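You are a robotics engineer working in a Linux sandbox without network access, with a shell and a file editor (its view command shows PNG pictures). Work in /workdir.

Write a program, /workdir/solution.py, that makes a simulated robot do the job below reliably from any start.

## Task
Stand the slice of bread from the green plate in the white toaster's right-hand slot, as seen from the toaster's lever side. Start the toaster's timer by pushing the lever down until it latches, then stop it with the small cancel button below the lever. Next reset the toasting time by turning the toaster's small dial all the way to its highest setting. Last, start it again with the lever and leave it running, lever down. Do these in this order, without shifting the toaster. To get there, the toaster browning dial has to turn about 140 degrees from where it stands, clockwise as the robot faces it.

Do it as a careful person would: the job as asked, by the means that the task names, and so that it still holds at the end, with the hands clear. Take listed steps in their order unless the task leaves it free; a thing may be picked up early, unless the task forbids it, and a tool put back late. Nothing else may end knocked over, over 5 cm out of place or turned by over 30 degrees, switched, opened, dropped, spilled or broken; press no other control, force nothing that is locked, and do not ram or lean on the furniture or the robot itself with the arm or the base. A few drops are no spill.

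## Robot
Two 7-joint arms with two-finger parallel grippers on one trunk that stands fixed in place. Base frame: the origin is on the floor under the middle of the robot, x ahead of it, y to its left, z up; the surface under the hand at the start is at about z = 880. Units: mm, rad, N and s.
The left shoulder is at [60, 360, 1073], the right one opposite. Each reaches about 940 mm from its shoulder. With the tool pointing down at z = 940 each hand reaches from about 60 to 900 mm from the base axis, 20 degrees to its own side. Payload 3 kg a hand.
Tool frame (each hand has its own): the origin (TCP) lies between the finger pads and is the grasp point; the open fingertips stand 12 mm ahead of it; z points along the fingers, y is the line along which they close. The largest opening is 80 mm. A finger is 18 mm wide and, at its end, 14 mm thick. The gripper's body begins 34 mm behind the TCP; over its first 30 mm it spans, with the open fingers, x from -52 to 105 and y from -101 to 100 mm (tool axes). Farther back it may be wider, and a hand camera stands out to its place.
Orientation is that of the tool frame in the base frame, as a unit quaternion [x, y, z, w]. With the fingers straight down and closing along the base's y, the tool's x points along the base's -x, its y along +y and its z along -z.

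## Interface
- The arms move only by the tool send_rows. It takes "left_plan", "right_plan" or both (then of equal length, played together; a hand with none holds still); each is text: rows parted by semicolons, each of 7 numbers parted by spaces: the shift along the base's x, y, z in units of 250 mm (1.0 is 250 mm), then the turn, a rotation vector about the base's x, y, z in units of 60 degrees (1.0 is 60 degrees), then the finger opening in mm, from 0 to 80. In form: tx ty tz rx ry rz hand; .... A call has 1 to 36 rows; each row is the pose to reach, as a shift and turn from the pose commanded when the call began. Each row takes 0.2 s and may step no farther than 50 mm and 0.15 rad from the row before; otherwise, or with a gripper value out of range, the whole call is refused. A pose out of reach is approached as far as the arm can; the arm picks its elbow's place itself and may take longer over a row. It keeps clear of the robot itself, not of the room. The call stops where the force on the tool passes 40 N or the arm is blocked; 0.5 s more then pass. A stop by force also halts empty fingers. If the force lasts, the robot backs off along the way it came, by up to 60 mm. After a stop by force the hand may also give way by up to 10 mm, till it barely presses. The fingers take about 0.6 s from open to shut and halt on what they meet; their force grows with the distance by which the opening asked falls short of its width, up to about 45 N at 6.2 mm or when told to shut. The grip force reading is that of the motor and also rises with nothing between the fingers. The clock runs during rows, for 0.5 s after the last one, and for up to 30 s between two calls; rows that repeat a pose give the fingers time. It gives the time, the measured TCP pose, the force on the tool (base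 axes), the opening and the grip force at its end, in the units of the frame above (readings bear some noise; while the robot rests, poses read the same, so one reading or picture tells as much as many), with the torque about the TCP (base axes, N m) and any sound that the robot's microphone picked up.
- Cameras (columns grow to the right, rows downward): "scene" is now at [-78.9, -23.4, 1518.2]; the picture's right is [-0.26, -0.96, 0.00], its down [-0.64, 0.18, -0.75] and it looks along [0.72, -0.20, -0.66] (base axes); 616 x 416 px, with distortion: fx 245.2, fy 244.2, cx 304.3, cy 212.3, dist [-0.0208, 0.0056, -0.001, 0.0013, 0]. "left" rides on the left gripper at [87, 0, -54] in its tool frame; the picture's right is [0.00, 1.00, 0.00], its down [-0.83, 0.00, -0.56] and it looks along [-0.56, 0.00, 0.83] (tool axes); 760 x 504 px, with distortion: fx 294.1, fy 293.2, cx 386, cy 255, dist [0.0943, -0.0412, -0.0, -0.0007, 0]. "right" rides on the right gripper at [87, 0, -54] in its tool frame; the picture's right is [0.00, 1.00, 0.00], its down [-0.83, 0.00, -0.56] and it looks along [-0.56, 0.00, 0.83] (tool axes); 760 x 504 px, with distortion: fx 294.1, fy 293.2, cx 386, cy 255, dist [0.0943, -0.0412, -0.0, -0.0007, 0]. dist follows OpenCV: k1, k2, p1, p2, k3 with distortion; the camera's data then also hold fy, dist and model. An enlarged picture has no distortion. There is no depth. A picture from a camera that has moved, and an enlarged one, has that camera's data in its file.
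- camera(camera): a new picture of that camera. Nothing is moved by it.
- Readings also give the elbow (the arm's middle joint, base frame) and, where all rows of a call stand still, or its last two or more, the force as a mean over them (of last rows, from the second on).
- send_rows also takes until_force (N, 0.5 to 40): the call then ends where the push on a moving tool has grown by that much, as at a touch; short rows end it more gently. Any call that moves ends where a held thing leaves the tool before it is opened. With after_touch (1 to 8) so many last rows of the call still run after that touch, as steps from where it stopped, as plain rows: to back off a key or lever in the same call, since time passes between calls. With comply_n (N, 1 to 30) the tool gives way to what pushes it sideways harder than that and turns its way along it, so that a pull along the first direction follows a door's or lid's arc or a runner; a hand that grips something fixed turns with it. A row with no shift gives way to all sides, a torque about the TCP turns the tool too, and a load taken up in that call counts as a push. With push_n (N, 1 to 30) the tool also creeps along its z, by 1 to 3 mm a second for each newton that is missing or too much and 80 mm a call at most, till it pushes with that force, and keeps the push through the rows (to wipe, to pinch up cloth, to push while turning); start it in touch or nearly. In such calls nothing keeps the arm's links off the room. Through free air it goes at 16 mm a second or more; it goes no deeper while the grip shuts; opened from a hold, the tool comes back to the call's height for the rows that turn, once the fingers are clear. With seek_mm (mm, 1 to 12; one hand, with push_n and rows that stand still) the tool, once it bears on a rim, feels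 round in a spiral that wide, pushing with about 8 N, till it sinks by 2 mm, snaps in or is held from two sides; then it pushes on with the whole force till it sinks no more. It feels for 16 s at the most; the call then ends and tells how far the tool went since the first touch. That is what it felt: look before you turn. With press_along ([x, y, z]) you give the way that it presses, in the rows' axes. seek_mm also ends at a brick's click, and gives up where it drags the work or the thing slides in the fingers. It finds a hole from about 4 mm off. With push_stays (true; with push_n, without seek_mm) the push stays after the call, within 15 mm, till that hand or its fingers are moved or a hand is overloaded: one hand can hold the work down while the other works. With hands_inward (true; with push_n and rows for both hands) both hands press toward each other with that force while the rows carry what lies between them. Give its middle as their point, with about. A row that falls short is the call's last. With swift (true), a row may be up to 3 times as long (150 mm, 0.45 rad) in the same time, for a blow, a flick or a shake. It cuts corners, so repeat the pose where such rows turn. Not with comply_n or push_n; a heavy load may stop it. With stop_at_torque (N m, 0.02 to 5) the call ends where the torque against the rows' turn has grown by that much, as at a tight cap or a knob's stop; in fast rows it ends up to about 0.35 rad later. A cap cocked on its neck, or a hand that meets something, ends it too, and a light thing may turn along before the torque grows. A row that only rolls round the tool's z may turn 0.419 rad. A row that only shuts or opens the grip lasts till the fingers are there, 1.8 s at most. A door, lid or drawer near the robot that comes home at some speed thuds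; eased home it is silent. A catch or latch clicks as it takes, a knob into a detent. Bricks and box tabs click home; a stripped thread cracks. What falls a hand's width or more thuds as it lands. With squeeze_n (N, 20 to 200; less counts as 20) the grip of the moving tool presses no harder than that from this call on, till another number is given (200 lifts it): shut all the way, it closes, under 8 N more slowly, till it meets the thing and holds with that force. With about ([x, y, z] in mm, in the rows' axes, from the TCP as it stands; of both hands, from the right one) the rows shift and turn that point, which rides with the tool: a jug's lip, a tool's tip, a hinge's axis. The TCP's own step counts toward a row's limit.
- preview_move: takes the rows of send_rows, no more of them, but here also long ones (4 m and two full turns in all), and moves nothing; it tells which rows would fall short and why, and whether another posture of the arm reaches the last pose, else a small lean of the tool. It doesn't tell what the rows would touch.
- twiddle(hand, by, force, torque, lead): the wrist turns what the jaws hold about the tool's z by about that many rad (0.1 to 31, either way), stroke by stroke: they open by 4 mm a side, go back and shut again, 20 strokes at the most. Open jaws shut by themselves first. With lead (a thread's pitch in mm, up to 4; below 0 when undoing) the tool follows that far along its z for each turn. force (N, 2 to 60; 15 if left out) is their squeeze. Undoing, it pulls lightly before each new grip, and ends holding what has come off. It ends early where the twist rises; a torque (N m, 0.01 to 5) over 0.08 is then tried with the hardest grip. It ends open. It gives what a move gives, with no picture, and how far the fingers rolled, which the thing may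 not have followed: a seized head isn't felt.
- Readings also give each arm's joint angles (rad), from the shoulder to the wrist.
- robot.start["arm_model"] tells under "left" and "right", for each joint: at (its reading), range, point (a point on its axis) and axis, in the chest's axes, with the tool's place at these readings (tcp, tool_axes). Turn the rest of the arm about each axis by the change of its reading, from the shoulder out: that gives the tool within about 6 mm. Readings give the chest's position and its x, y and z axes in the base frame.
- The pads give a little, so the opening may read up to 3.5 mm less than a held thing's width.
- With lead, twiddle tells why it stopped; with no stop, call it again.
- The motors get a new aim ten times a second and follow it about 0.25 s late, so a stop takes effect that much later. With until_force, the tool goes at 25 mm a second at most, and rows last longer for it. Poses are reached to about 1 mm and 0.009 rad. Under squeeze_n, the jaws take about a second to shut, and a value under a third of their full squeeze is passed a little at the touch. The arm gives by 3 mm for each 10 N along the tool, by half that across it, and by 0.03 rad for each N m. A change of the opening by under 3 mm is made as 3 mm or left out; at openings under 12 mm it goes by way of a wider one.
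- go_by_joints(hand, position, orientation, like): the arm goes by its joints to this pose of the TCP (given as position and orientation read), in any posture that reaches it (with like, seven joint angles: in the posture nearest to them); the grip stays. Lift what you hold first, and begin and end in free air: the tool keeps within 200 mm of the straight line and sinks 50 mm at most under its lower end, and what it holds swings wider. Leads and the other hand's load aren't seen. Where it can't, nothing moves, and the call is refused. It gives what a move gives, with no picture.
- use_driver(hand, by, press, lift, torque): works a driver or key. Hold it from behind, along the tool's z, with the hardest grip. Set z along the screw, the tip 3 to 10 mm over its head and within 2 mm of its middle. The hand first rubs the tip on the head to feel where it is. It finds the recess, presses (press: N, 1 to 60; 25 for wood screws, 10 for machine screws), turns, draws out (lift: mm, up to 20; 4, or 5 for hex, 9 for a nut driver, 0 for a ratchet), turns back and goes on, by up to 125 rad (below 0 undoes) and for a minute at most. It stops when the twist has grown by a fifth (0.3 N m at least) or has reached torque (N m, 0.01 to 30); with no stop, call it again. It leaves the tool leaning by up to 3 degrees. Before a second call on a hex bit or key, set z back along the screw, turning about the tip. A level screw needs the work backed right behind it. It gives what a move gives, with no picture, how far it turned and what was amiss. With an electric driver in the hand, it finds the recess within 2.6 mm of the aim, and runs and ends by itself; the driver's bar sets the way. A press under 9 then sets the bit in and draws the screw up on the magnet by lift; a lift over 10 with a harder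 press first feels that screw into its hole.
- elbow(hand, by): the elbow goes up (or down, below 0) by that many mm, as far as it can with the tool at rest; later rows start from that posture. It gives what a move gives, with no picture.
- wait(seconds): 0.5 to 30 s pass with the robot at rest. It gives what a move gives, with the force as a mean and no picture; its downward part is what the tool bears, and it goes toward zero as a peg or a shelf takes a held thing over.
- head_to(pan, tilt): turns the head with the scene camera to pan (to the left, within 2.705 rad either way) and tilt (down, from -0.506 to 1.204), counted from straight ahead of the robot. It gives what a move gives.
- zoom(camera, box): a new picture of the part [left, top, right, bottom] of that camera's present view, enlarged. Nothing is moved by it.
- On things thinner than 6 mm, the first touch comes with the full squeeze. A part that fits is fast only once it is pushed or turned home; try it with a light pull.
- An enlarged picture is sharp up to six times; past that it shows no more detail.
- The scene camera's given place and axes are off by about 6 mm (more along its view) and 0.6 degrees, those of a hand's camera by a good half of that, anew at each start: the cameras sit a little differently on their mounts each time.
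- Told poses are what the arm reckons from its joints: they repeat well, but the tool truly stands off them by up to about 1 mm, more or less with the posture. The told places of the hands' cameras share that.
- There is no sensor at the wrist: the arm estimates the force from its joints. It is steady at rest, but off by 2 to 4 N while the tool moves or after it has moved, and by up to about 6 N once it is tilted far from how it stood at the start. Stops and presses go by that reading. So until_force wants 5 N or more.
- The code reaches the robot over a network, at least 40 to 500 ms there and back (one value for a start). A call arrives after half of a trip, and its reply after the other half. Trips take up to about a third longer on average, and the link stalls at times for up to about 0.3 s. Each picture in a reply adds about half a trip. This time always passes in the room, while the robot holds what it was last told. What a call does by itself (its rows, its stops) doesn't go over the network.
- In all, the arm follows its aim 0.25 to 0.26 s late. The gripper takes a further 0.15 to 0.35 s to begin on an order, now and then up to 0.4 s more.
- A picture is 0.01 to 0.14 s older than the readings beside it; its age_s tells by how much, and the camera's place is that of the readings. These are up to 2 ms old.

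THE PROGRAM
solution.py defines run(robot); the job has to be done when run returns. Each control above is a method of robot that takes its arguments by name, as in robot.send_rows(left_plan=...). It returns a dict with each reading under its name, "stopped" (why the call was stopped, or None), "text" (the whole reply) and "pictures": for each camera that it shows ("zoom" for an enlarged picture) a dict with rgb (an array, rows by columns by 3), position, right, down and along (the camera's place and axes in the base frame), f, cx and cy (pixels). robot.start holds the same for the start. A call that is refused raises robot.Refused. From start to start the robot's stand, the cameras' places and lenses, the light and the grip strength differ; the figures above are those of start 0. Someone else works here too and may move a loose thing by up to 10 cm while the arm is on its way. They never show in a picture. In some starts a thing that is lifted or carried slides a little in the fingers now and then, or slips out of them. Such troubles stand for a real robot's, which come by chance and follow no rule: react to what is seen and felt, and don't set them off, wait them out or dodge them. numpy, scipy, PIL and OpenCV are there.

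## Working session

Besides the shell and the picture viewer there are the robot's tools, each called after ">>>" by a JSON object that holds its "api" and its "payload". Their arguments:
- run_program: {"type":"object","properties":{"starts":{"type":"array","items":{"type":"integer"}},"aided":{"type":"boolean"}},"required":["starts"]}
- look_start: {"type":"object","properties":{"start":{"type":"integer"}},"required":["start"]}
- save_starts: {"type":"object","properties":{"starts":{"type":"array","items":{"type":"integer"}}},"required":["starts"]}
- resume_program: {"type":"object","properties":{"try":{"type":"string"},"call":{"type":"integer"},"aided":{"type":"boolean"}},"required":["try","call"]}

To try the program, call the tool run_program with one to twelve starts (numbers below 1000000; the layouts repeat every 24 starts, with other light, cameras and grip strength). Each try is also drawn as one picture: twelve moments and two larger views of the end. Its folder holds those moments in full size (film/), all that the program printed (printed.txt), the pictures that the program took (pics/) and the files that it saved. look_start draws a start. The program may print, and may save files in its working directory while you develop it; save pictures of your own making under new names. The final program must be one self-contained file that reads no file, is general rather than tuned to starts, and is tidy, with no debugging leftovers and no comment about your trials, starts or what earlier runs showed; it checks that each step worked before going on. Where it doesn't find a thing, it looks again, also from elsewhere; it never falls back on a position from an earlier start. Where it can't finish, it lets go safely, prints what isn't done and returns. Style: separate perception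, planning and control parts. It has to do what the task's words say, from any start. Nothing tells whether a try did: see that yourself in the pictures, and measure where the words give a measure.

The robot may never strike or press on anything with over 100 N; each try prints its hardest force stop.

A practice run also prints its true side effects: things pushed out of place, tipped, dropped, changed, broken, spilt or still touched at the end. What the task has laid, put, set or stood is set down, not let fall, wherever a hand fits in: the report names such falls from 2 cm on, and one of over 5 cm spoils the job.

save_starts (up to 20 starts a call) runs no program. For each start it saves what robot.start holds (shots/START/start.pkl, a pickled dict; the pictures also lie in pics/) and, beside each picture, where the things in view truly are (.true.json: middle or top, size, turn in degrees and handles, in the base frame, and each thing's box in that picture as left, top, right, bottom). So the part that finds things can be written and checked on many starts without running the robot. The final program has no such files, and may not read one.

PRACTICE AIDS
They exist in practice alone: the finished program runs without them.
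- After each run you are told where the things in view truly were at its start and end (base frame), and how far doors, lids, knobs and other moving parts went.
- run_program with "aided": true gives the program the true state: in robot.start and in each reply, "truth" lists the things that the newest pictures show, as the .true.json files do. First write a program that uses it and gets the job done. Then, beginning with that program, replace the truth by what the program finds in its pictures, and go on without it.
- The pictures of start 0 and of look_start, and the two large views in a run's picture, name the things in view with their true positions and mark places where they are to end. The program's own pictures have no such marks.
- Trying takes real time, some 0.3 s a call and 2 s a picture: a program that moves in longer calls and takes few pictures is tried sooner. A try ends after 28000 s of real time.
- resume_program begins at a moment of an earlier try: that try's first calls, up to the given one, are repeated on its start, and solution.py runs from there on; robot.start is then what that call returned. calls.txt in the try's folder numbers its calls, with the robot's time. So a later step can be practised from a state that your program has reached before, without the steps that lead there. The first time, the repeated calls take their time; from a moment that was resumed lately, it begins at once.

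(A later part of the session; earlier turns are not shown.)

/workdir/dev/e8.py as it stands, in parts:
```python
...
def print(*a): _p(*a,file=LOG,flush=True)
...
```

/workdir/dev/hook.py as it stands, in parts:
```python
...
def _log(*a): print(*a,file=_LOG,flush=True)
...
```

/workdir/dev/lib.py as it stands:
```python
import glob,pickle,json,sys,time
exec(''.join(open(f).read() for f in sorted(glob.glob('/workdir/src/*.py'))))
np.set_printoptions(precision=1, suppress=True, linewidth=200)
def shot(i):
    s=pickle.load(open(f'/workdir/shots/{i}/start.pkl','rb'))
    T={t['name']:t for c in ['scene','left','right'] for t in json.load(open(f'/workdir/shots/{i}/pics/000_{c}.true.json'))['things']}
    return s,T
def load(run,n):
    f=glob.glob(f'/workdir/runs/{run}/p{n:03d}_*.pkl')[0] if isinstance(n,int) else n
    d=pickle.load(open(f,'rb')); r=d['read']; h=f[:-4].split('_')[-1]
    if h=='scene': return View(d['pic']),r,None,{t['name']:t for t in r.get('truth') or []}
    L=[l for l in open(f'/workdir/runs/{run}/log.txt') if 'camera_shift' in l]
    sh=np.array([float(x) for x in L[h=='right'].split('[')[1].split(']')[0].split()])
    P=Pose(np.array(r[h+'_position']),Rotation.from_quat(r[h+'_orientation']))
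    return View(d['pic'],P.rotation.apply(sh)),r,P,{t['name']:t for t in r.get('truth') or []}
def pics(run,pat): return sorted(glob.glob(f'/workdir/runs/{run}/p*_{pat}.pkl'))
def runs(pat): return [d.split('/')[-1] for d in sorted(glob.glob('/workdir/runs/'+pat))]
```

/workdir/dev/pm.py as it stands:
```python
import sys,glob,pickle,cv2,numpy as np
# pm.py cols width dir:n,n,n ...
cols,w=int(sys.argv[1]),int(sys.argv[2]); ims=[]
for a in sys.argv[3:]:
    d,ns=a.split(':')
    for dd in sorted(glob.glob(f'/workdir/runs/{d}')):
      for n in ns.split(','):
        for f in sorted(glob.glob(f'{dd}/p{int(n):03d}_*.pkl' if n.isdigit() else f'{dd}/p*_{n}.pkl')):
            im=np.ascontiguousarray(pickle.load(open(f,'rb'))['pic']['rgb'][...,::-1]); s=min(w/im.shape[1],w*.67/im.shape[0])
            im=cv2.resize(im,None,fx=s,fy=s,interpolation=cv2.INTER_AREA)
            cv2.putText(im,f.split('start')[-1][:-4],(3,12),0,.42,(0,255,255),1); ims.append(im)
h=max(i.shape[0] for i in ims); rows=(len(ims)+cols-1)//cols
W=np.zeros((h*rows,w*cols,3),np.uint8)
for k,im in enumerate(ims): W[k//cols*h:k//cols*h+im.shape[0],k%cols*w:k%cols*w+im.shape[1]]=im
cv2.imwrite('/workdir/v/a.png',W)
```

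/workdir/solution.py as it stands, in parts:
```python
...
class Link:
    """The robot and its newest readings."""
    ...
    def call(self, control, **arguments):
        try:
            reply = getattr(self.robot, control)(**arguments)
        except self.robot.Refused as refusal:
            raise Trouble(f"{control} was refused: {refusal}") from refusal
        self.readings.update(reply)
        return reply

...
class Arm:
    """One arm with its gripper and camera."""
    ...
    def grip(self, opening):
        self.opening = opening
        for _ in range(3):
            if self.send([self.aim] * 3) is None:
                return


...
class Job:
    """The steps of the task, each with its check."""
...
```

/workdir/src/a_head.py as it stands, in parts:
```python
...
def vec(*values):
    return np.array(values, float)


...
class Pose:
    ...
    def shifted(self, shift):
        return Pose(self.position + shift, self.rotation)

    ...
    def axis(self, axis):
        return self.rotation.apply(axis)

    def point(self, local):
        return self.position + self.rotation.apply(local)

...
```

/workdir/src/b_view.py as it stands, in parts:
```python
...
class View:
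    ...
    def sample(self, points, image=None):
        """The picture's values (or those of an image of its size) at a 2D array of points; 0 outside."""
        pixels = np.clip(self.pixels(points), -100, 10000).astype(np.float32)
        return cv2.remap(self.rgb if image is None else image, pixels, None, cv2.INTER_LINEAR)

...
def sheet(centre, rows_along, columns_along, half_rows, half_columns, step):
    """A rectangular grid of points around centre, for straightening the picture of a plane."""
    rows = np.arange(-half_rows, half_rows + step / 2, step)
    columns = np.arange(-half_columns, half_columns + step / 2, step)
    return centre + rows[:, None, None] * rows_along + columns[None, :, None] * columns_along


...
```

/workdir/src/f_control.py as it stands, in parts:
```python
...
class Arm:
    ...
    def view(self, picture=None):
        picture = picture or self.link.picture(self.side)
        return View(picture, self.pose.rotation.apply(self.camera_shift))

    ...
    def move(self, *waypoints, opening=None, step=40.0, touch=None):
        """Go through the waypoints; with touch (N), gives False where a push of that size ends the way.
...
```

View /workdir/v/a.png

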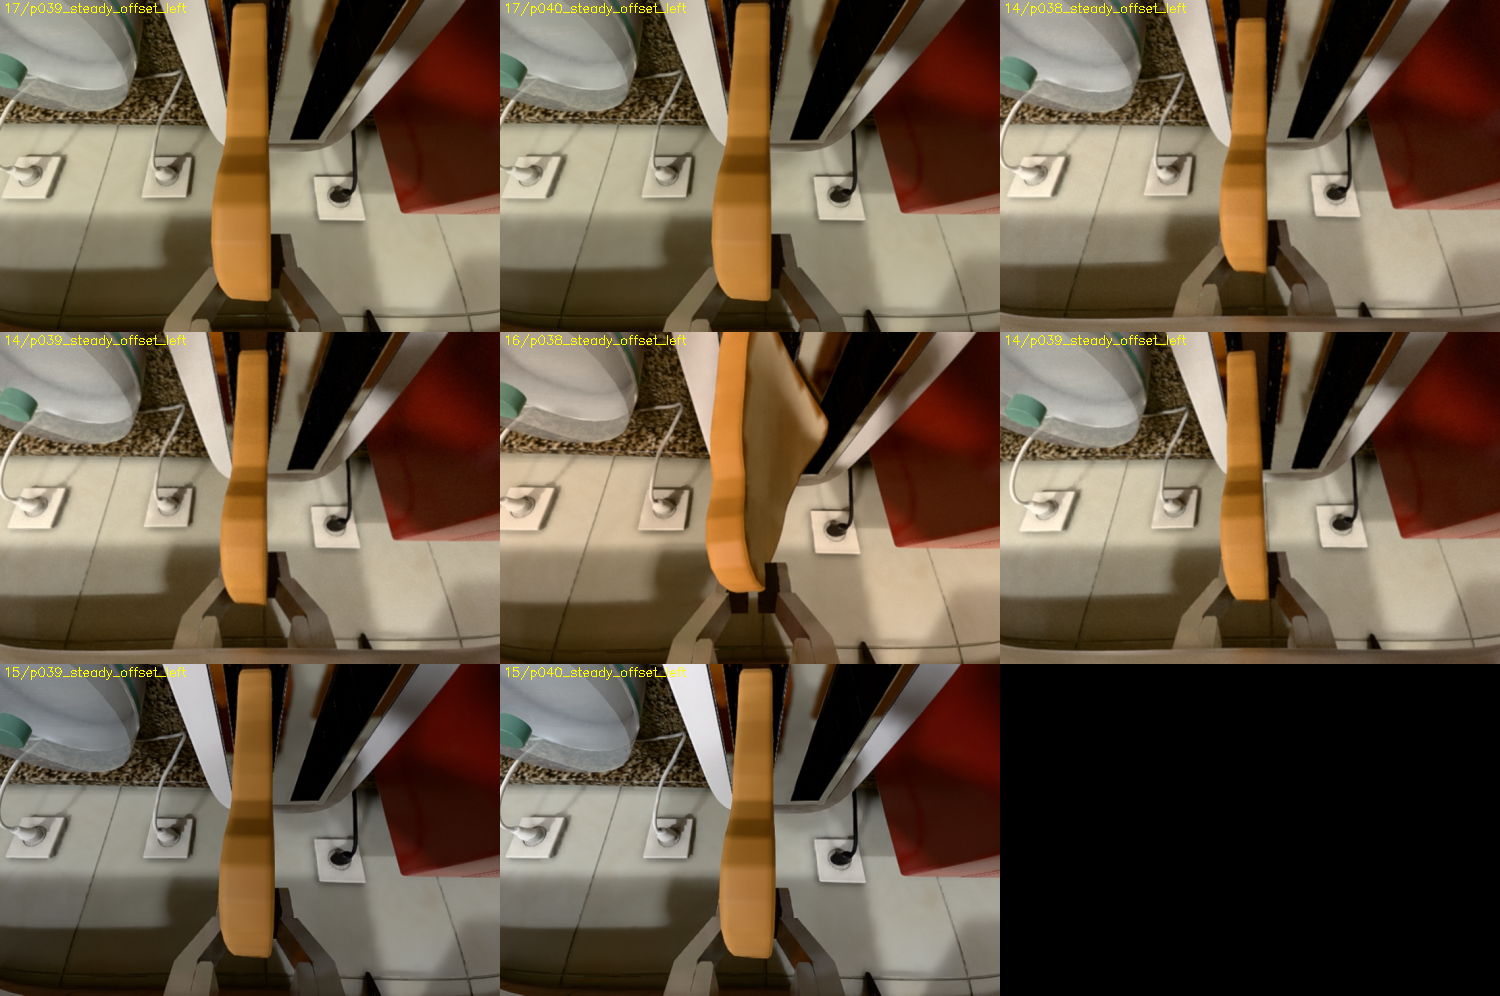

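```bash
cd /workdir; tail -60 runs/010_start1/solution.py | cut -c1-220; head -60 runs/010_start1/log.txt | cut -c1-180 | tail -32
```

```text
    n=cv2.undistortPoints(uv[:,None],K,np.asarray(pic.get('dist',np.zeros(5)),float))[:,0]
    d=n[:,:1]*np.asarray(pic['right'])+n[:,1:]*np.asarray(pic['down'])+np.asarray(pic['along'])
    return d/np.linalg.norm(d,axis=1)[:,None]
def onplane(pic,uv,ax,val):
    d=rays(pic,uv); o=np.asarray(pic['position']); return o+d*((val-o[ax])/d[:,ax])[:,None]
def boxat(pic,P,half):
    u,v=project(pic,P)[0]; H,W=pic['rgb'].shape[:2]
    return [max(0,u-half),max(0,v-half),min(W,u+half),min(H,v+half)]
def truth(b,name='slice of bread',cam='right'):
    r=b.r.camera(camera=cam); T=r['truth']
    t=[t for t in T if t['name']==name]
    print('TRUTH',name,[{k:v for k,v in x.items() if k in('centre','corners','top_z','now','yaw','tilt')} for x in t],[(x['centre'],x['yaw']) for x in T if 'plate' in x['name']][:1])
    return t[0] if t else None
LOG=open('log.txt','w')
_p=print
def print(*a): _p(*a,file=LOG,flush=True)
def run(robot):
    b=Bot(robot)
    t=[t for t in robot.start['truth'] if t['name']=='slice of bread'][0]; c0=c=np.array(t['centre'])
    d=np.array([t for t in robot.start['truth'] if t['name']=='toaster lever'][0]['handles'][0])
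    b.move('right',c+[60,0,200],rv(Y,15)*DOWN,g=24)
    t=truth(b); c=np.array(t['centre'])
    b.move('left',[400,150,1150],DOWN)
    R=frame(rv(Z,-18).apply([1,0,0]),[0,0,1])
    b.joints('left',[c[0]-170,c[1]+30,1050],R,like=[1.1,.5,.1,2.35,-2.2,1.6,1.3])
    b.move('left',[c[0]-200,c[1],925],R,g=40)
    a=rv(Z,10).apply(X); Rp=rv(Z,10)*DOWN
    for k in range(2):
        s=c+a*71; s[2]=899+12
        b.move('right',s+[0,0,30],Rp)
        c=np.array(truth(b)['centre'])
    if np.linalg.norm(c-c0)>3: _p('MOVED',c-c0); return
    b.move('right',s,Rp,step=5,until_force=5)
    e=s-a*15; e[2]=895+12
    b.path('right',[(e,Rp),(e-a*75,Rp)],step=4,until_force=8)
    e=e-a*75
    b.path('right',[(e+a*5,Rp),(e+a*5+[0,0,60],Rp),(c+[-46,-90,230],DOWN)])
    t=truth(b); c=np.array(t['centre'])
    B=rv(Z,10)*rv(Y,8); a=B.apply(X); n=B.apply(Z)
    R=frame(rv(n,-28).apply(a),n); z=R.apply(Z)
    g=c-a*49; g[2]=912
    b.move('left',g-z*40,R,g=40)
    b.move('left',g,R,step=8,until_force=6)
    b.move('left',g=5,hold=3)
    truth(b,cam='left')
    b.move('right',c0+[50,-200,280],DOWN)
    ax=B.apply(Y); piv=g+a*105
    way=[(piv+rv(ax,t).apply(g-piv)+[0,0,t*.2],rv(ax,t)*R) for t in range(5,83,7)]
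    b.path('left',way,step=20)
    truth(b,cam='left')
    R=rv(Y,-30)*DOWN
    for p in ([c0[0]+20,c0[1],1100],[d[0]-60,d[1]-60,1190],[d[0]+130,d[1]-28,1195]):
        b.move('left',p,R,step=25)
        t=truth(b,cam='left')
        if t: _p(np.array(t['centre'])-p,end='')
    b.move('left',[d[0]+130,d[1]-28,1105],R,step=10)
    t=truth(b,cam='left')
    b.move('left',g=30,hold=3)
    b.move('left',[d[0]+90,d[1]-28,1160],R)
    t=truth(b,cam='left'); _p(t and t['centre'])
 right t 1.9 p [ 575.3  -58.8 1098.9] cmd [ 576.  -59. 1098.] rerr 0.4 F [-1.8, 0.1, 0.9] T [-0.03, -0.3, 0.09] w 24.0 0.0 stop None []
TRUTH slice of bread [{'centre': [516.0, -59.0, 898.0], 'corners': [[462.0, -18.0, 901.0], [476.0, -115.0, 898.0], [576.0, -93.0, 902.0], [558.0, -5.0, 894.0]], 'top_z': 904.0}] [(
 left t 4.7 p [ 399.8  149.3 1149.5] cmd [ 400.  150. 1150.] rerr 0.2 F [1.2, -0.8, -0.2] T [0.14, 0.01, -0.01] w 80.1 0.1 stop None []
joints left t 8.9 p [ 346.1  -29.6 1049.8] cmd [ 346.  -29. 1050.] rerr 0.3 F [0.6, 4.3, 3.0] T [0.41, 0.14, -0.04] w 80.1 0.1 stop None []
[1.119, -0.195, 0.11, 2.738, -2.133, 1.203, 1.091]
 left t 10.6 p [316.2 -58.9 924.8] cmd [316. -59. 925.] rerr 0.5 F [0.4, 3.2, 2.8] T [0.45, 0.25, 0.02] w 39.9 0.0 stop None []
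 right t 12.3 p [585.1 -46.8 941.3] cmd [585.9 -46.7 941. ] rerr 0.2 F [-1.4, 1.1, -0.3] T [-0.08, -0.15, 0.07] w 24.0 0.2 stop None []
TRUTH slice of bread [{'centre': [516.0, -59.0, 898.0], 'corners': [[462.0, -18.0, 901.0], [476.0, -115.0, 898.0], [576.0, -93.0, 902.0], [558.0, -5.0, 894.0]], 'top_z': 904.0}] [(
 right t 14.1 p [585.2 -47.1 940.8] cmd [585.9 -46.7 941. ] rerr 0.2 F [-0.9, 1.2, -0.1] T [-0.08, -0.1, 0.04] w 24.0 0.1 stop None []
TRUTH slice of bread [{'centre': [516.0, -59.0, 898.0], 'corners': [[462.0, -18.0, 901.0], [476.0, -115.0, 898.0], [576.0, -93.0, 902.0], [558.0, -5.0, 894.0]], 'top_z': 904.0}] [(
 right t 16.9 p [585.8 -46.8 911.2] cmd [585.9 -46.7 911. ] rerr 0.2 F [-1.6, 0.3, 1.3] T [0.07, -0.26, -0.01] w 24.0 0.0 stop None []
 right t 22.4 p [497.2 -62.  907.3] cmd [497.3 -62.3 907. ] rerr 0.3 F [-0.4, 0.4, -0.2] T [-0.05, -0.04, -0.04] w 24.0 0.0 stop None []
 right t 24.9 p [ 469.5 -148.8 1128.4] cmd [ 470. -149. 1128.] rerr 0.2 F [-0.7, 0.0, -1.7] T [0.05, -0.09, 0.23] w 24.0 0.1 stop None []
TRUTH slice of bread [{'centre': [436.0, -74.0, 906.0], 'corners': [[382.0, -32.0, 910.0], [397.0, -129.0, 913.0], [495.0, -107.0, 902.0], [477.0, -20.0, 901.0]], 'top_z': 919.0}] 
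 left t 26.9 p [350.3 -69.8 917. ] cmd [350.5 -70.  916.9] rerr 0.3 F [-0.1, 3.9, 3.1] T [0.36, 0.23, -0.09] w 39.9 0.0 stop None []
 left t 29.4 p [388.2 -82.4 911.7] cmd [388.2 -82.4 912. ] rerr 0.3 F [0.5, 3.3, 3.7] T [0.39, 0.31, 0.0] w 39.9 0.1 stop None []
 left t 31.7 p [388.2 -82.3 911.8] cmd [388.2 -82.4 912. ] rerr 0.2 F [0.4, 3.5, 4.0] T [0.4, 0.34, -0.02] w 5.1 3.4 stop None []
TRUTH slice of bread [{'centre': [436.0, -74.0, 906.0], 'corners': [[383.0, -32.0, 910.0], [397.0, -130.0, 913.0], [495.0, -107.0, 902.0], [477.0, -20.0, 901.0]], 'top_z': 919.0}] 
 right t 33.5 p [ 488.7 -170.4 1138.2] cmd [ 566. -259. 1178.] rerr 0.1 F [-2.2, -0.3, -0.4] T [-0.2, -0.3, 0.0] w 24.0 0.0 stop stopped in row 1 (left hand): the held thing left t
 left t 39.0 p [ 490.4  -63.9 1019.4] cmd [ 490.6  -64.4 1018.8] rerr 0.3 F [0.7, 0.9, 0.9] T [0.01, -0.07, 0.01] w 4.8 2.3 stop None []
TRUTH slice of bread [{'centre': [491.0, -64.0, 968.0], 'corners': [[475.0, -12.0, 1006.0], [494.0, -119.0, 1005.0], [505.0, -117.0, 1005.0], [486.0, -10.0, 1006.0]], 'top_z': 1030
 left t 42.8 p [ 524.8  -56.9 1078.8] cmd [ 536.  -59. 1100.] rerr 16.6 F [-8.7, 11.8, -11.3] T [-1.02, -1.36, -0.62] w 4.8 2.6 stop None ['left hand out of reach, approached as fa
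TRUTH slice of bread [{'centre': [528.0, -58.0, 1028.0], 'corners': [[473.0, -48.0, 1063.0], [577.0, -77.0, 1068.0], [580.0, -66.0, 1061.0], [475.0, -38.0, 1063.0]], 'top_z': 1090.
 left t 45.0 p [ 536.9  -33.7 1103.8] cmd [ 592.   50. 1190.] rerr 15.8 F [-0.6, 1.2, -0.3] T [0.03, 0.05, 0.05] w 4.8 2.4 stop stopped in row 4 (left hand): the force on the tool 
TRUTH slice of bread [{'centre': [541.0, -34.0, 1052.0], 'corners': [[484.0, -29.0, 1085.0], [589.0, -53.0, 1093.0], [591.0, -37.0, 1009.0], [486.0, -18.0, 1086.0]], 'top_z': 1114.
 left t 47.2 p [ 566.4  -21.4 1110.7] cmd [ 782.   82. 1195.] rerr 15.3 F [-0.1, 0.9, 0.5] T [0.0, 0.08, 0.12] w 4.8 2.9 stop stopped in row 4 (left hand): the force on the tool pa
TRUTH slice of bread [{'centre': [572.0, -21.0, 1060.0], 'corners': [[514.0, -15.0, 1092.0], [620.0, -39.0, 1102.0], [622.0, -24.0, 1017.0], [516.0, -4.0, 1092.0]], 'top_z': 1121.0
 left t 53.6 p [ 781.4   82.5 1104.5] cmd [ 782.   82. 1105.] rerr 0.5 F [0.0, -0.2, 2.1] T [0.04, 0.1, 0.09] w 4.8 2.3 stop None ['stops so far: 2, the hardest at 45 N']
TRUTH slice of bread [{'centre': [769.0, 47.0, 1082.0], 'corners': [[710.0, 14.0, 1079.0], [794.0, -14.0, 1068.0], [828.0, 79.0, 1097.0], [729.0, 98.0, 1095.0]], 'top_z': 1116.0}] 
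 left t 56.4 p [ 781.3   82.5 1104.5] cmd [ 782.   82. 1105.] rerr 0.5 F [0.1, 0.1, 2.0] T [0.02, 0.1, 0.06] w 29.7 0.1 stop None ['stops so far: 2, the hardest at 45 N']
 left t 57.8 p [ 740.8   82.7 1159.9] cmd [ 742.   82. 1160.] rerr 0.4 F [0.4, -1.6, 1.3] T [0.27, 0.17, 0.23] w 29.7 0.1 stop None ['stops so far: 2, the hardest at 45 N']
TRUTH slice of bread [{'centre': [769.0, 40.0, 1073.0], 'corners': [[712.0, 1.0, 1073.0], [794.0, -22.0, 1058.0], [829.0, 71.0, 1076.0], [736.0, 98.0, 1073.0]], 'top_z': 1084.0}] [
```

```bash
cd /workdir; grep -n "overhang\|pinch_pose" runs/015_start16/log.txt | head -5; cat > dev/exp.sh <<'E'
#!/bin/bash
# exp.sh file: solution = src + experiment run() + hook
cd /workdir; cat src/*.py $1 dev/hook.py > solution.py
E
chmod +x dev/exp.sh; cat > dev/e1.py <<'E'

def show(j,cam='left'):
    r=j.link.call('camera',camera=cam); t=[t for t in r['truth'] if t['name']=='slice of bread']
    if t: _log('TRUTH',t[0]['centre'],t[0]['corners'])
def run(robot):
    j=Job.__new__(Job); j.link=Link(robot); j.left,j.right=Arm(j.link,'left'),Arm(j.link,'right')
    j.left.opening=38
    show(j); show(j,'right')
    j.link.call('zoom',camera='left',box=[286,250,486,450])
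    j.link.call('zoom',camera='scene',box=[200,240,400,400])
    for o in (25,16,12,9,5):
        j.left.grip(o); show(j)
    show(j,'right')
    j.link.call('wait',seconds=2); show(j)
E
dev/exp.sh dev/e1.py
```

```text
25:   > overhang -53.95291469192239
37:   > overhang 26.17972628524751
49:   > overhang 34.92430555078846
50:   > overhang 34.92430555078846
51:   > pinch_pose pose [ 384.8 -133.7  912.8]
```

>>> {"api": "resume_program", "payload": {"try": "015_start16", "call": 30, "aided": true}}

```text
start 16: the program ran to its end; ended at 63 s after 17 calls; force stops 0; side effects: bread slice is still touched; picture: runs/016_start16/film.png
truly, at the start (base frame, mm): slice of bread middle [516.0, -110.0, 898.0]; toaster lever middle [771.0, 60.0, 1006.0], slid to -0.0 (shut 0.0, open 76.0); toaster cancel button middle [665.0, 90.0, 918.0], slid to -0.0 (shut 0.0, open 2.0); toaster browning dial middle [662.0, 30.0, 918.0], turned to 100.0 degrees (shut 0.0, open 250.0); little oven temperature dial middle [633.0, 269.0, 1072.0], turned to -0.0 degrees (shut 0.0, open 270.0); little oven timer dial middle [633.0, 269.0, 974.0], turned to 0.0 degrees (shut 0.0, open 270.0); little oven door middle [647.0, 489.0, 1023.0], turned to -0.0 degrees (shut 0.0, open 88.0); painted plate middle [515.0, -110.0, 892.0], turned 90.0 degrees; milk feeding bottle middle [630.0, -300.0, 939.0], turned -90.0 degrees; clove drawer middle [941.0, -64.0, 1332.0], slid to -0.0 (shut 0.0, open 105.0); yoghurt milk glass middle [675.0, -219.0, 911.0], turned 90.0 degrees
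truly, at the end (base frame, mm): slice of bread middle [444.0, -127.0, 905.0]; toaster lever middle [771.0, 60.0, 1006.0], slid to -0.0 (shut 0.0, open 76.0); toaster browning dial middle [662.0, 30.0, 918.0], turned to 100.0 degrees (shut 0.0, open 250.0); painted plate middle [515.0, -110.0, 892.0], turned 90.0 degrees; lamb cube middle [520.0, -388.0, 902.0], turned 110.0 degrees; milk feeding bottle middle [630.0, -300.0, 939.0], turned -90.0 degrees; lamb cube middle [480.0, -410.0, 902.0], turned 130.0 degrees; yoghurt milk glass middle [675.0, -219.0, 911.0], turned 90.0 degrees; painted plate middle [505.0, -410.0, 892.0], turned 90.0 degrees; lamb cube middle [520.0, -432.0, 902.0], turned 90.0 degrees; yoghurt maker button middle [741.0, -210.0, 896.0], slid to -0.0 (shut 0.0, open 3.0); yoghurt maker cover middle [840.0, -210.0, 994.0], turned -90.0 degrees; toaster middle [802.0, 60.0, 975.0], turned -90.0 degrees; yoghurt maker middle [840.0, -210.0, 918.0], turned -90.0 degrees
truly, parts that move: toaster lever slides from 0 (shut) to 76 (open) mm: -0 at the start, -0 to -0 on the way, -0 at the end; toaster cancel button slides from 0 (shut) to 2 (open) mm: -0 at the start, -0 to -0 on the way, -0 at the end; toaster browning dial turns from 0 (shut) to 250 (open) degrees: 100 at the start, 100 to 100 on the way, 100 at the end; little oven temperature dial turns from 0 (shut) to 270 (open) degrees: -0 at the start, -0 to -0 on the way, -0 at the end; little oven timer dial turns from 0 (shut) to 270 (open) degrees: 0 at the start, 0 to 0 on the way, 0 at the end; little oven door turns from 0 (shut) to 88 (open) degrees: -0 at the start, -0 to -0 on the way, -0 at the end; clove drawer slides from 0 (shut) to 105 (open) mm: -0 at the start, -0 to -0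 on the way, -0 at the end; fennel drawer slides from 0 (shut) to 105 (open) mm: -0 at the start, -0 to -0 on the way, -0 at the end
```

```bash
cd /workdir; cut -c1-170 runs/016_start16/log.txt; python dev/pm.py 3 500 016_start16:1,2,3,6,10,12,14,15,4
```

```text
1  camera left [('bread', 443.0, -127.0, 905.0, ''), ('aster', 802.0, 60.0, 975.0, '')]
TRUTH [443.0, -127.0, 905.0] [[385.0, -95.0, 909.0], [414.0, -188.0, 914.0], [508.0, -151.0, 902.0], [476.0, -67.0, 901.0]]
2  camera right [('bread', 443.0, -127.0, 905.0, ''), ('aster', 802.0, 60.0, 975.0, '')]
TRUTH [443.0, -127.0, 905.0] [[385.0, -95.0, 909.0], [414.0, -188.0, 914.0], [508.0, -151.0, 902.0], [476.0, -67.0, 901.0]]
3  zoom left [('bread', 443.0, -127.0, 905.0, ''), ('aster', 802.0, 60.0, 975.0, '')]
4  zoom scene [('bread', 443.0, -127.0, 905.0, ''), ('aster', 802.0, 60.0, 975.0, '')]
5  send left 3 t 53.5 [384.4, -133.7, 913.1] F [-1.1, -0.9, -1.1] w 24.8 0.1 
6  camera left [('bread', 444.0, -127.0, 905.0, ''), ('aster', 802.0, 60.0, 975.0, '')]
TRUTH [444.0, -127.0, 905.0] [[385.0, -95.0, 912.0], [421.0, -191.0, 912.0], [508.0, -151.0, 902.0], [476.0, -67.0, 901.0]]
7  send left 3 t 55.2 [384.4, -133.7, 913.1] F [-1.1, -0.9, -1.1] w 15.8 0.0 
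8  camera left [('bread', 444.0, -127.0, 905.0, ''), ('aster', 802.0, 60.0, 975.0, '')]
TRUTH [444.0, -127.0, 905.0] [[385.0, -95.0, 911.0], [421.0, -191.0, 912.0], [508.0, -151.0, 902.0], [476.0, -67.0, 901.0]]
9  send left 3 t 56.6 [384.4, -133.7, 913.1] F [-1.1, -0.9, -1.0] w 12.0 0.5 
10  camera left [('bread', 444.0, -127.0, 905.0, ''), ('aster', 802.0, 60.0, 975.0, '')]
TRUTH [444.0, -127.0, 905.0] [[385.0, -95.0, 911.0], [421.0, -191.0, 912.0], [508.0, -151.0, 902.0], [476.0, -67.0, 901.0]]
11  send left 3 t 58.3 [384.4, -133.7, 913.1] F [-1.2, -0.9, -1.0] w 8.4 1.6 
12  camera left [('bread', 444.0, -127.0, 905.0, ''), ('aster', 802.0, 60.0, 975.0, '')]
TRUTH [444.0, -127.0, 905.0] [[385.0, -94.0, 912.0], [421.0, -191.0, 912.0], [508.0, -151.0, 902.0], [476.0, -67.0, 901.0]]
13  send left 3 t 60.4 [384.4, -133.7, 913.1] F [-1.2, -0.9, -1.0] w 4.8 0.9 
14  camera left [('bread', 444.0, -127.0, 905.0, ''), ('aster', 802.0, 60.0, 975.0, '')]
TRUTH [444.0, -127.0, 905.0] [[385.0, -94.0, 912.0], [421.0, -191.0, 912.0], [508.0, -151.0, 902.0], [476.0, -67.0, 901.0]]
15  camera right [('bread', 444.0, -127.0, 905.0, ''), ('aster', 802.0, 60.0, 975.0, '')]
TRUTH [444.0, -127.0, 905.0] [[385.0, -94.0, 912.0], [421.0, -191.0, 912.0], [508.0, -151.0, 902.0], [476.0, -67.0, 901.0]]
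16  wait right 1 t 63.2 [447.1, -136.1, 1084.1] F [-0.4, 1.4, -0.7] w 79.8 0.0 
17  camera left [('bread', 444.0, -127.0, 905.0, ''), ('aster', 802.0, 60.0, 975.0, '')]
TRUTH [444.0, -127.0, 905.0] [[385.0, -94.0, 912.0], [421.0, -191.0, 912.0], [508.0, -151.0, 902.0], [476.0, -67.0, 901.0]]
```

View /workdir/v/a.png

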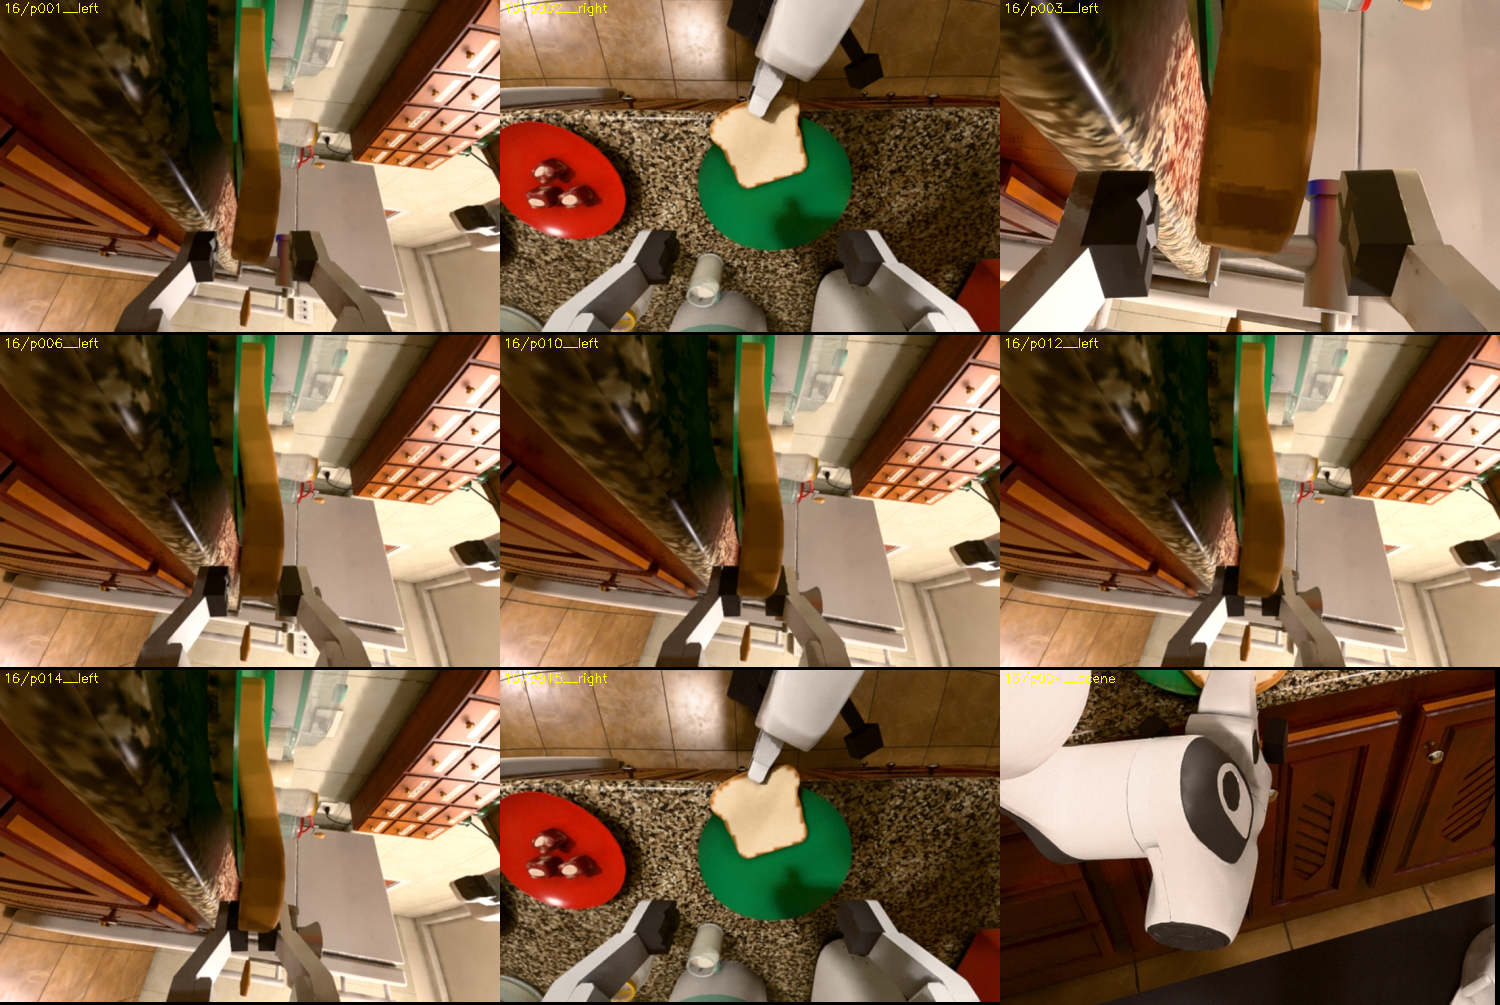

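```bash
cd /workdir; cat > dev/e1.py <<'E'

def show(j,cam='left'):
    r=j.link.call('camera',camera=cam); t=[t for t in r['truth'] if t['name']=='slice of bread']
    if t: _log('TRUTH',t[0]['centre'],t[0]['corners'])
def run(robot):
    j=Job.__new__(Job); j.link=Link(robot); j.left,j.right=Arm(j.link,'left'),Arm(j.link,'right')
    j.left.opening=38
    show(j); show(j,'right')
    a=j.left.aim
    for d in (15,22,29,37,45):
        j.left.move(a.shifted(d*a.axis(Z)),step=5); show(j)
    show(j,'right')
E
dev/exp.sh dev/e1.py
```

```text
(no output)
```

>>> {"api": "resume_program", "payload": {"try": "015_start16", "call": 28, "aided": true}}

```text
start 16: the program ran to its end; ended at 56 s after 13 calls; force stops 0; side effects: none; picture: runs/017_start16/film.png
truly, at the start (base frame, mm): slice of bread middle [516.0, -110.0, 898.0]; toaster lever middle [771.0, 60.0, 1006.0], slid to -0.0 (shut 0.0, open 76.0); toaster cancel button middle [665.0, 90.0, 918.0], slid to -0.0 (shut 0.0, open 2.0); toaster browning dial middle [662.0, 30.0, 918.0], turned to 100.0 degrees (shut 0.0, open 250.0); little oven temperature dial middle [633.0, 269.0, 1072.0], turned to -0.0 degrees (shut 0.0, open 270.0); little oven timer dial middle [633.0, 269.0, 974.0], turned to 0.0 degrees (shut 0.0, open 270.0); little oven door middle [647.0, 489.0, 1023.0], turned to -0.0 degrees (shut 0.0, open 88.0); painted plate middle [515.0, -110.0, 892.0], turned 90.0 degrees; milk feeding bottle middle [630.0, -300.0, 939.0], turned -90.0 degrees; clove drawer middle [941.0, -64.0, 1332.0], slid to -0.0 (shut 0.0, open 105.0); yoghurt milk glass middle [675.0, -219.0, 911.0], turned 90.0 degrees
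truly, at the end (base frame, mm): slice of bread middle [442.0, -127.0, 905.0]; toaster lever middle [771.0, 60.0, 1006.0], slid to -0.0 (shut 0.0, open 76.0); toaster browning dial middle [662.0, 30.0, 918.0], turned to 100.0 degrees (shut 0.0, open 250.0); painted plate middle [515.0, -110.0, 892.0], turned 90.0 degrees; lamb cube middle [520.0, -388.0, 902.0], turned 110.0 degrees; milk feeding bottle middle [630.0, -300.0, 939.0], turned -90.0 degrees; lamb cube middle [480.0, -410.0, 902.0], turned 130.0 degrees; yoghurt milk glass middle [675.0, -219.0, 911.0], turned 90.0 degrees; painted plate middle [505.0, -410.0, 892.0], turned 90.0 degrees; lamb cube middle [520.0, -432.0, 902.0], turned 90.0 degrees; yoghurt maker button middle [741.0, -210.0, 896.0], slid to -0.0 (shut 0.0, open 3.0); yoghurt maker cover middle [840.0, -210.0, 994.0], turned -90.0 degrees; toaster middle [802.0, 60.0, 975.0], turned -90.0 degrees; yoghurt maker middle [840.0, -210.0, 918.0], turned -90.0 degrees
truly, parts that move: toaster lever slides from 0 (shut) to 76 (open) mm: -0 at the start, -0 to -0 on the way, -0 at the end; toaster cancel button slides from 0 (shut) to 2 (open) mm: -0 at the start, -0 to -0 on the way, -0 at the end; toaster browning dial turns from 0 (shut) to 250 (open) degrees: 100 at the start, 100 to 100 on the way, 100 at the end; little oven temperature dial turns from 0 (shut) to 270 (open) degrees: -0 at the start, -0 to -0 on the way, -0 at the end; little oven timer dial turns from 0 (shut) to 270 (open) degrees: 0 at the start, 0 to 0 on the way, 0 at the end; little oven door turns from 0 (shut) to 88 (open) degrees: -0 at the start, -0 to -0 on the way, -0 at the end; clove drawer slides from 0 (shut) to 105 (open) mm: -0 at the start, -0 to -0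 on the way, -0 at the end; fennel drawer slides from 0 (shut) to 105 (open) mm: -0 at the start, -0 to -0 on the way, -0 at the end
```

```bash
cd /workdir; grep -v "camera" runs/017_start16/log.txt | cut -c1-170; python dev/pm.py 3 500 017_start16:1,2,4,6,8,10
```

```text
TRUTH [427.0, -125.0, 906.0] [[373.0, -84.0, 907.0], [394.0, -185.0, 907.0], [487.0, -158.0, 902.0], [468.0, -71.0, 901.0]]
TRUTH [427.0, -125.0, 906.0] [[373.0, -84.0, 907.0], [394.0, -185.0, 907.0], [487.0, -158.0, 902.0], [468.0, -71.0, 901.0]]
3  send left 5 t 50.5 [357.2, -120.9, 916.0] F [-2.1, -0.7, -1.6] w 37.8 0.1 
TRUTH [427.0, -125.0, 906.0] [[373.0, -84.0, 907.0], [394.0, -185.0, 907.0], [487.0, -158.0, 902.0], [468.0, -71.0, 901.0]]
5  send left 3 t 51.9 [364.3, -124.0, 915.5] F [-2.6, 0.7, -3.8] w 37.8 0.1 
TRUTH [430.0, -126.0, 906.0] [[375.0, -86.0, 906.0], [398.0, -186.0, 908.0], [491.0, -157.0, 902.0], [470.0, -70.0, 901.0]]
7  send left 3 t 53.2 [370.0, -127.0, 915.1] F [-1.7, 1.3, -2.1] w 37.8 0.0 
TRUTH [434.0, -127.0, 905.0] [[378.0, -89.0, 905.0], [404.0, -188.0, 911.0], [496.0, -156.0, 902.0], [472.0, -70.0, 901.0]]
9  send left 3 t 54.5 [377.6, -130.4, 913.8] F [-2.1, 0.4, -2.3] w 37.8 0.0 
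TRUTH [439.0, -127.0, 905.0] [[381.0, -93.0, 904.0], [406.0, -187.0, 908.0], [502.0, -153.0, 902.0], [473.0, -69.0, 901.0]]
11  send left 3 t 55.9 [384.6, -133.9, 913.3] F [-1.2, -0.1, -0.4] w 37.8 0.1 
TRUTH [442.0, -127.0, 905.0] [[383.0, -95.0, 914.0], [413.0, -188.0, 914.0], [506.0, -151.0, 902.0], [475.0, -68.0, 901.0]]
TRUTH [442.0, -127.0, 905.0] [[384.0, -95.0, 915.0], [413.0, -188.0, 914.0], [506.0, -151.0, 902.0], [475.0, -68.0, 901.0]]
```

View /workdir/v/a.png

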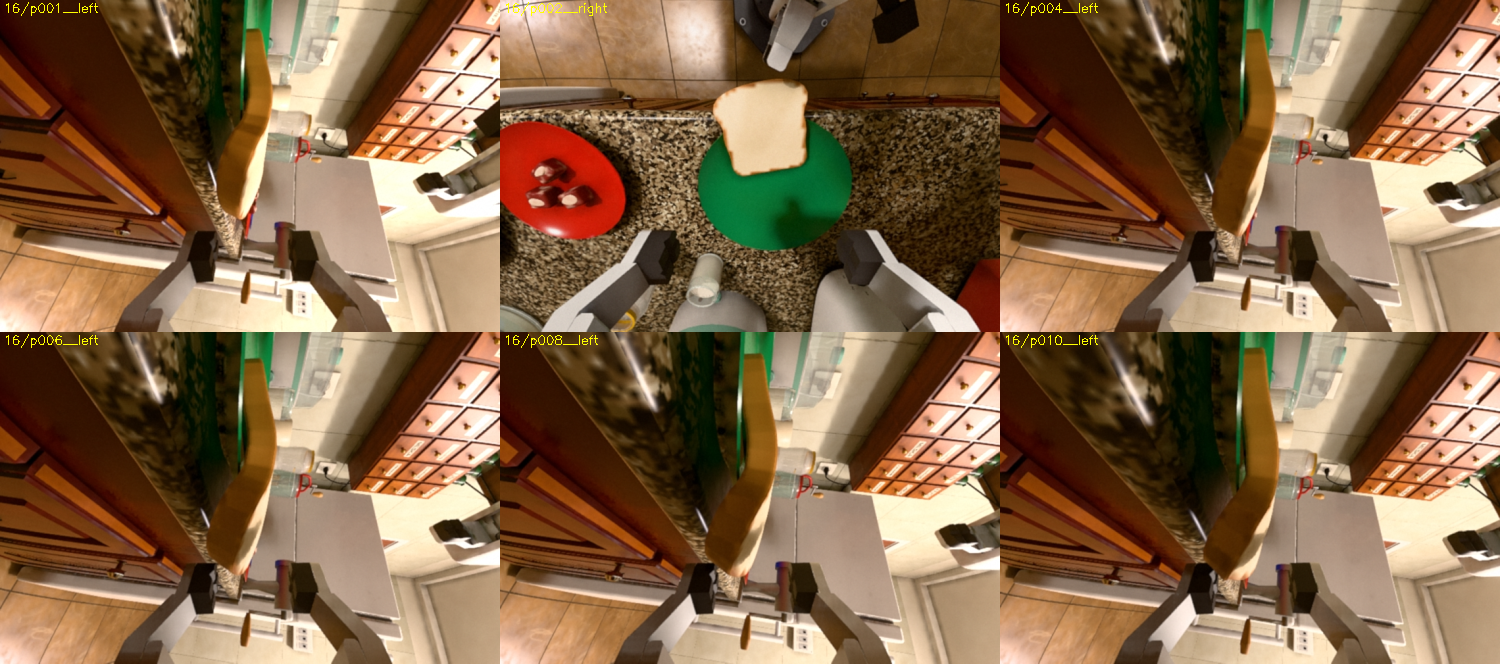

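```bash
cd /workdir; cat > dev/sub.py <<'E'
def sub(p,*pairs):
    p='/workdir/src/'+p
    s=open(p).read()
    for a,b in pairs:
        assert s.count(a)==1,(p,a,s.count(a)); s=s.replace(a,b)
    open(p,'w').write(s)
def between(p,a,b,new):
    p='/workdir/src/'+p
    s=open(p).read(); i=s.index(a); j=s.index(b,i) if b else len(s)
    open(p,'w').write(s[:i]+new+s[j:])
E
cd dev; cat > t19.py <<'E'
from lib import *
def pads(view,hand):
    pts=sheet(vec(9,0,3),Z,Y,6,10,1.0); pts=pts[:,np.abs(pts[0,:,1])>4]
    c=view.sample(hand.point(pts.reshape(-1,3)).reshape(pts.shape)); red,green,blue=np.moveaxis(c+1,-1,0)
    return round(float(((red>55)&(red>1.25*blue+12)).mean()),2), np.median(red).round(), np.percentile(red,85).round(), np.percentile(red-blue,85).round()
for run in runs('01[2-5]_*'):
    o=[]
    for f in pics(run,'*_left'):
        v,r,P,T=load(run,f)
        if r['left_grip_width']<7: o.append(pads(v,P))
    print(run,[tuple(float(x) for x in a) for a in o[:1]+o[-3:]])
print('empty')
for run in runs('01[2-5]_*'):
    o=[]
    for f in pics(run,'*_left'):
        v,r,P,T=load(run,f); w=r['left_grip_width']
        if w>30 and v.lens.any():
            pts=sheet(vec(9,w/2+4.5,3),Z,Y,6,2.5,1.0); pts=np.concatenate([pts,pts*(1,-1,1)],1)
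            c=v.sample(P.point(pts.reshape(-1,3)).reshape(pts.shape)); red,green,blue=np.moveaxis(c+1,-1,0)
            o.append((round(float(((red>55)&(red>1.25*blue+12)).mean()),2),int(np.percentile(red,85)),int(np.percentile(red-blue,85))))
    print(run,o)
E
python t19.py
```

```text
012_start11 [(0.0, 26.0, 31.0, 28.0), (0.0, 32.0, 33.0, 27.0), (0.0, 32.0, 33.0, 26.0), (0.0, 14.0, 16.0, 14.0)]
013_start11 [(0.83, 80.0, 83.0, 81.0), (0.92, 208.0, 217.0, 148.0), (0.94, 226.0, 235.0, 160.0), (1.0, 224.0, 240.0, 154.0)]
013_start12 [(0.77, 58.0, 65.0, 63.0), (0.98, 173.0, 181.0, 122.0), (0.97, 171.0, 177.0, 120.0), (0.81, 155.0, 173.0, 114.0)]
013_start13 [(0.96, 70.0, 75.0, 72.0), (0.82, 186.0, 205.0, 130.0), (0.8, 169.0, 185.0, 119.0), (1.0, 163.0, 177.0, 107.0)]
013_start18 [(0.76, 66.0, 69.0, 66.0), (0.86, 185.0, 203.0, 133.0), (0.82, 176.0, 193.0, 128.0), (0.86, 193.0, 204.0, 131.0)]
014_start14 [(0.67, 184.0, 217.0, 144.0), (0.69, 191.0, 218.0, 146.0), (0.67, 179.0, 209.0, 140.0), (0.63, 150.0, 184.0, 126.0)]
014_start15 [(0.86, 157.0, 169.0, 104.0), (0.88, 146.0, 158.0, 98.0), (0.93, 169.0, 180.0, 110.0), (0.93, 155.0, 162.0, 99.0)]
014_start16 [(0.76, 203.0, 240.0, 170.0), (0.63, 162.0, 202.0, 151.0), (0.64, 186.0, 234.0, 172.0), (0.97, 197.0, 222.0, 153.0)]
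015_start14 [(0.67, 176.0, 215.0, 140.0), (0.68, 176.0, 214.0, 141.0), (0.68, 178.0, 215.0, 141.0), (0.67, 151.0, 182.0, 122.0)]
015_start16 [(0.67, 168.0, 223.0, 144.0), (0.76, 153.0, 210.0, 136.0), (0.76, 166.0, 228.0, 147.0), (0.72, 143.0, 217.0, 141.0)]
015_start17 [(0.71, 177.0, 209.0, 138.0), (0.71, 173.0, 200.0, 134.0), (0.72, 169.0, 195.0, 130.0), (0.67, 136.0, 190.0, 125.0)]
empty
012_start11 [(0.04, 46, 30), (0.36, 58, 29), (0.0, 30, 28), (0.0, 31, 28), (0.0, 27, 25), (0.0, 25, 23), (0.0, 22, 20), (0.0, 31, 28), (0.0, 29, 27)]
013_start11 [(0.03, 46, 30), (0.0, 33, 29), (0.0, 52, 28), (0.0, 26, 24)]
013_start12 [(0.0, 27, 16), (0.0, 20, 16), (0.0, 30, 17), (0.0, 17, 14)]
013_start13 [(0.04, 34, 18), (0.01, 19, 14), (0.0, 34, 12), (0.04, 19, 16)]
013_start18 [(0.0, 35, 23), (0.0, 28, 24), (0.0, 35, 23), (0.0, 22, 20)]
014_start14 [(0.0, 40, 22), (0.0, 31, 26), (0.0, 34, 21), (0.0, 21, 19), (0.0, 23, 20), (0.0, 23, 20), (0.0, 22, 19)]
014_start15 [(0.03, 27, 16), (0.0, 22, 16), (0.03, 27, 12), (0.04, 14, 12), (0.04, 18, 15), (0.04, 15, 14), (0.0, 11, 9), (0.0, 10, 8), (0.04, 16, 15)]
014_start16 [(0.0, 44, 30), (0.0, 35, 30), (0.0, 45, 29), (0.0, 28, 25), (0.0, 30, 27), (0.04, 29, 26), (0.0, 26, 24)]
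015_start14 [(0.0, 39, 23), (0.0, 29, 24), (0.0, 35, 21), (0.0, 20, 18), (0.0, 22, 19), (0.0, 21, 19), (0.0, 19, 16), (0.0, 22, 19), (0.0, 22, 19)]
015_start16 [(0.06, 44, 30), (0.0, 35, 30), (0.0, 43, 30), (0.04, 28, 25), (0.01, 29, 26), (0.0, 28, 26), (0.0, 24, 22), (0.0, 27, 24), (0.0, 24, 22)]
015_start17 [(0.0, 40, 23), (0.0, 26, 21), (0.0, 37, 23), (0.0, 21, 19), (0.0, 24, 21), (0.0, 21, 19), (0.0, 17, 15), (0.0, 18, 16), (0.0, 23, 21)]
```

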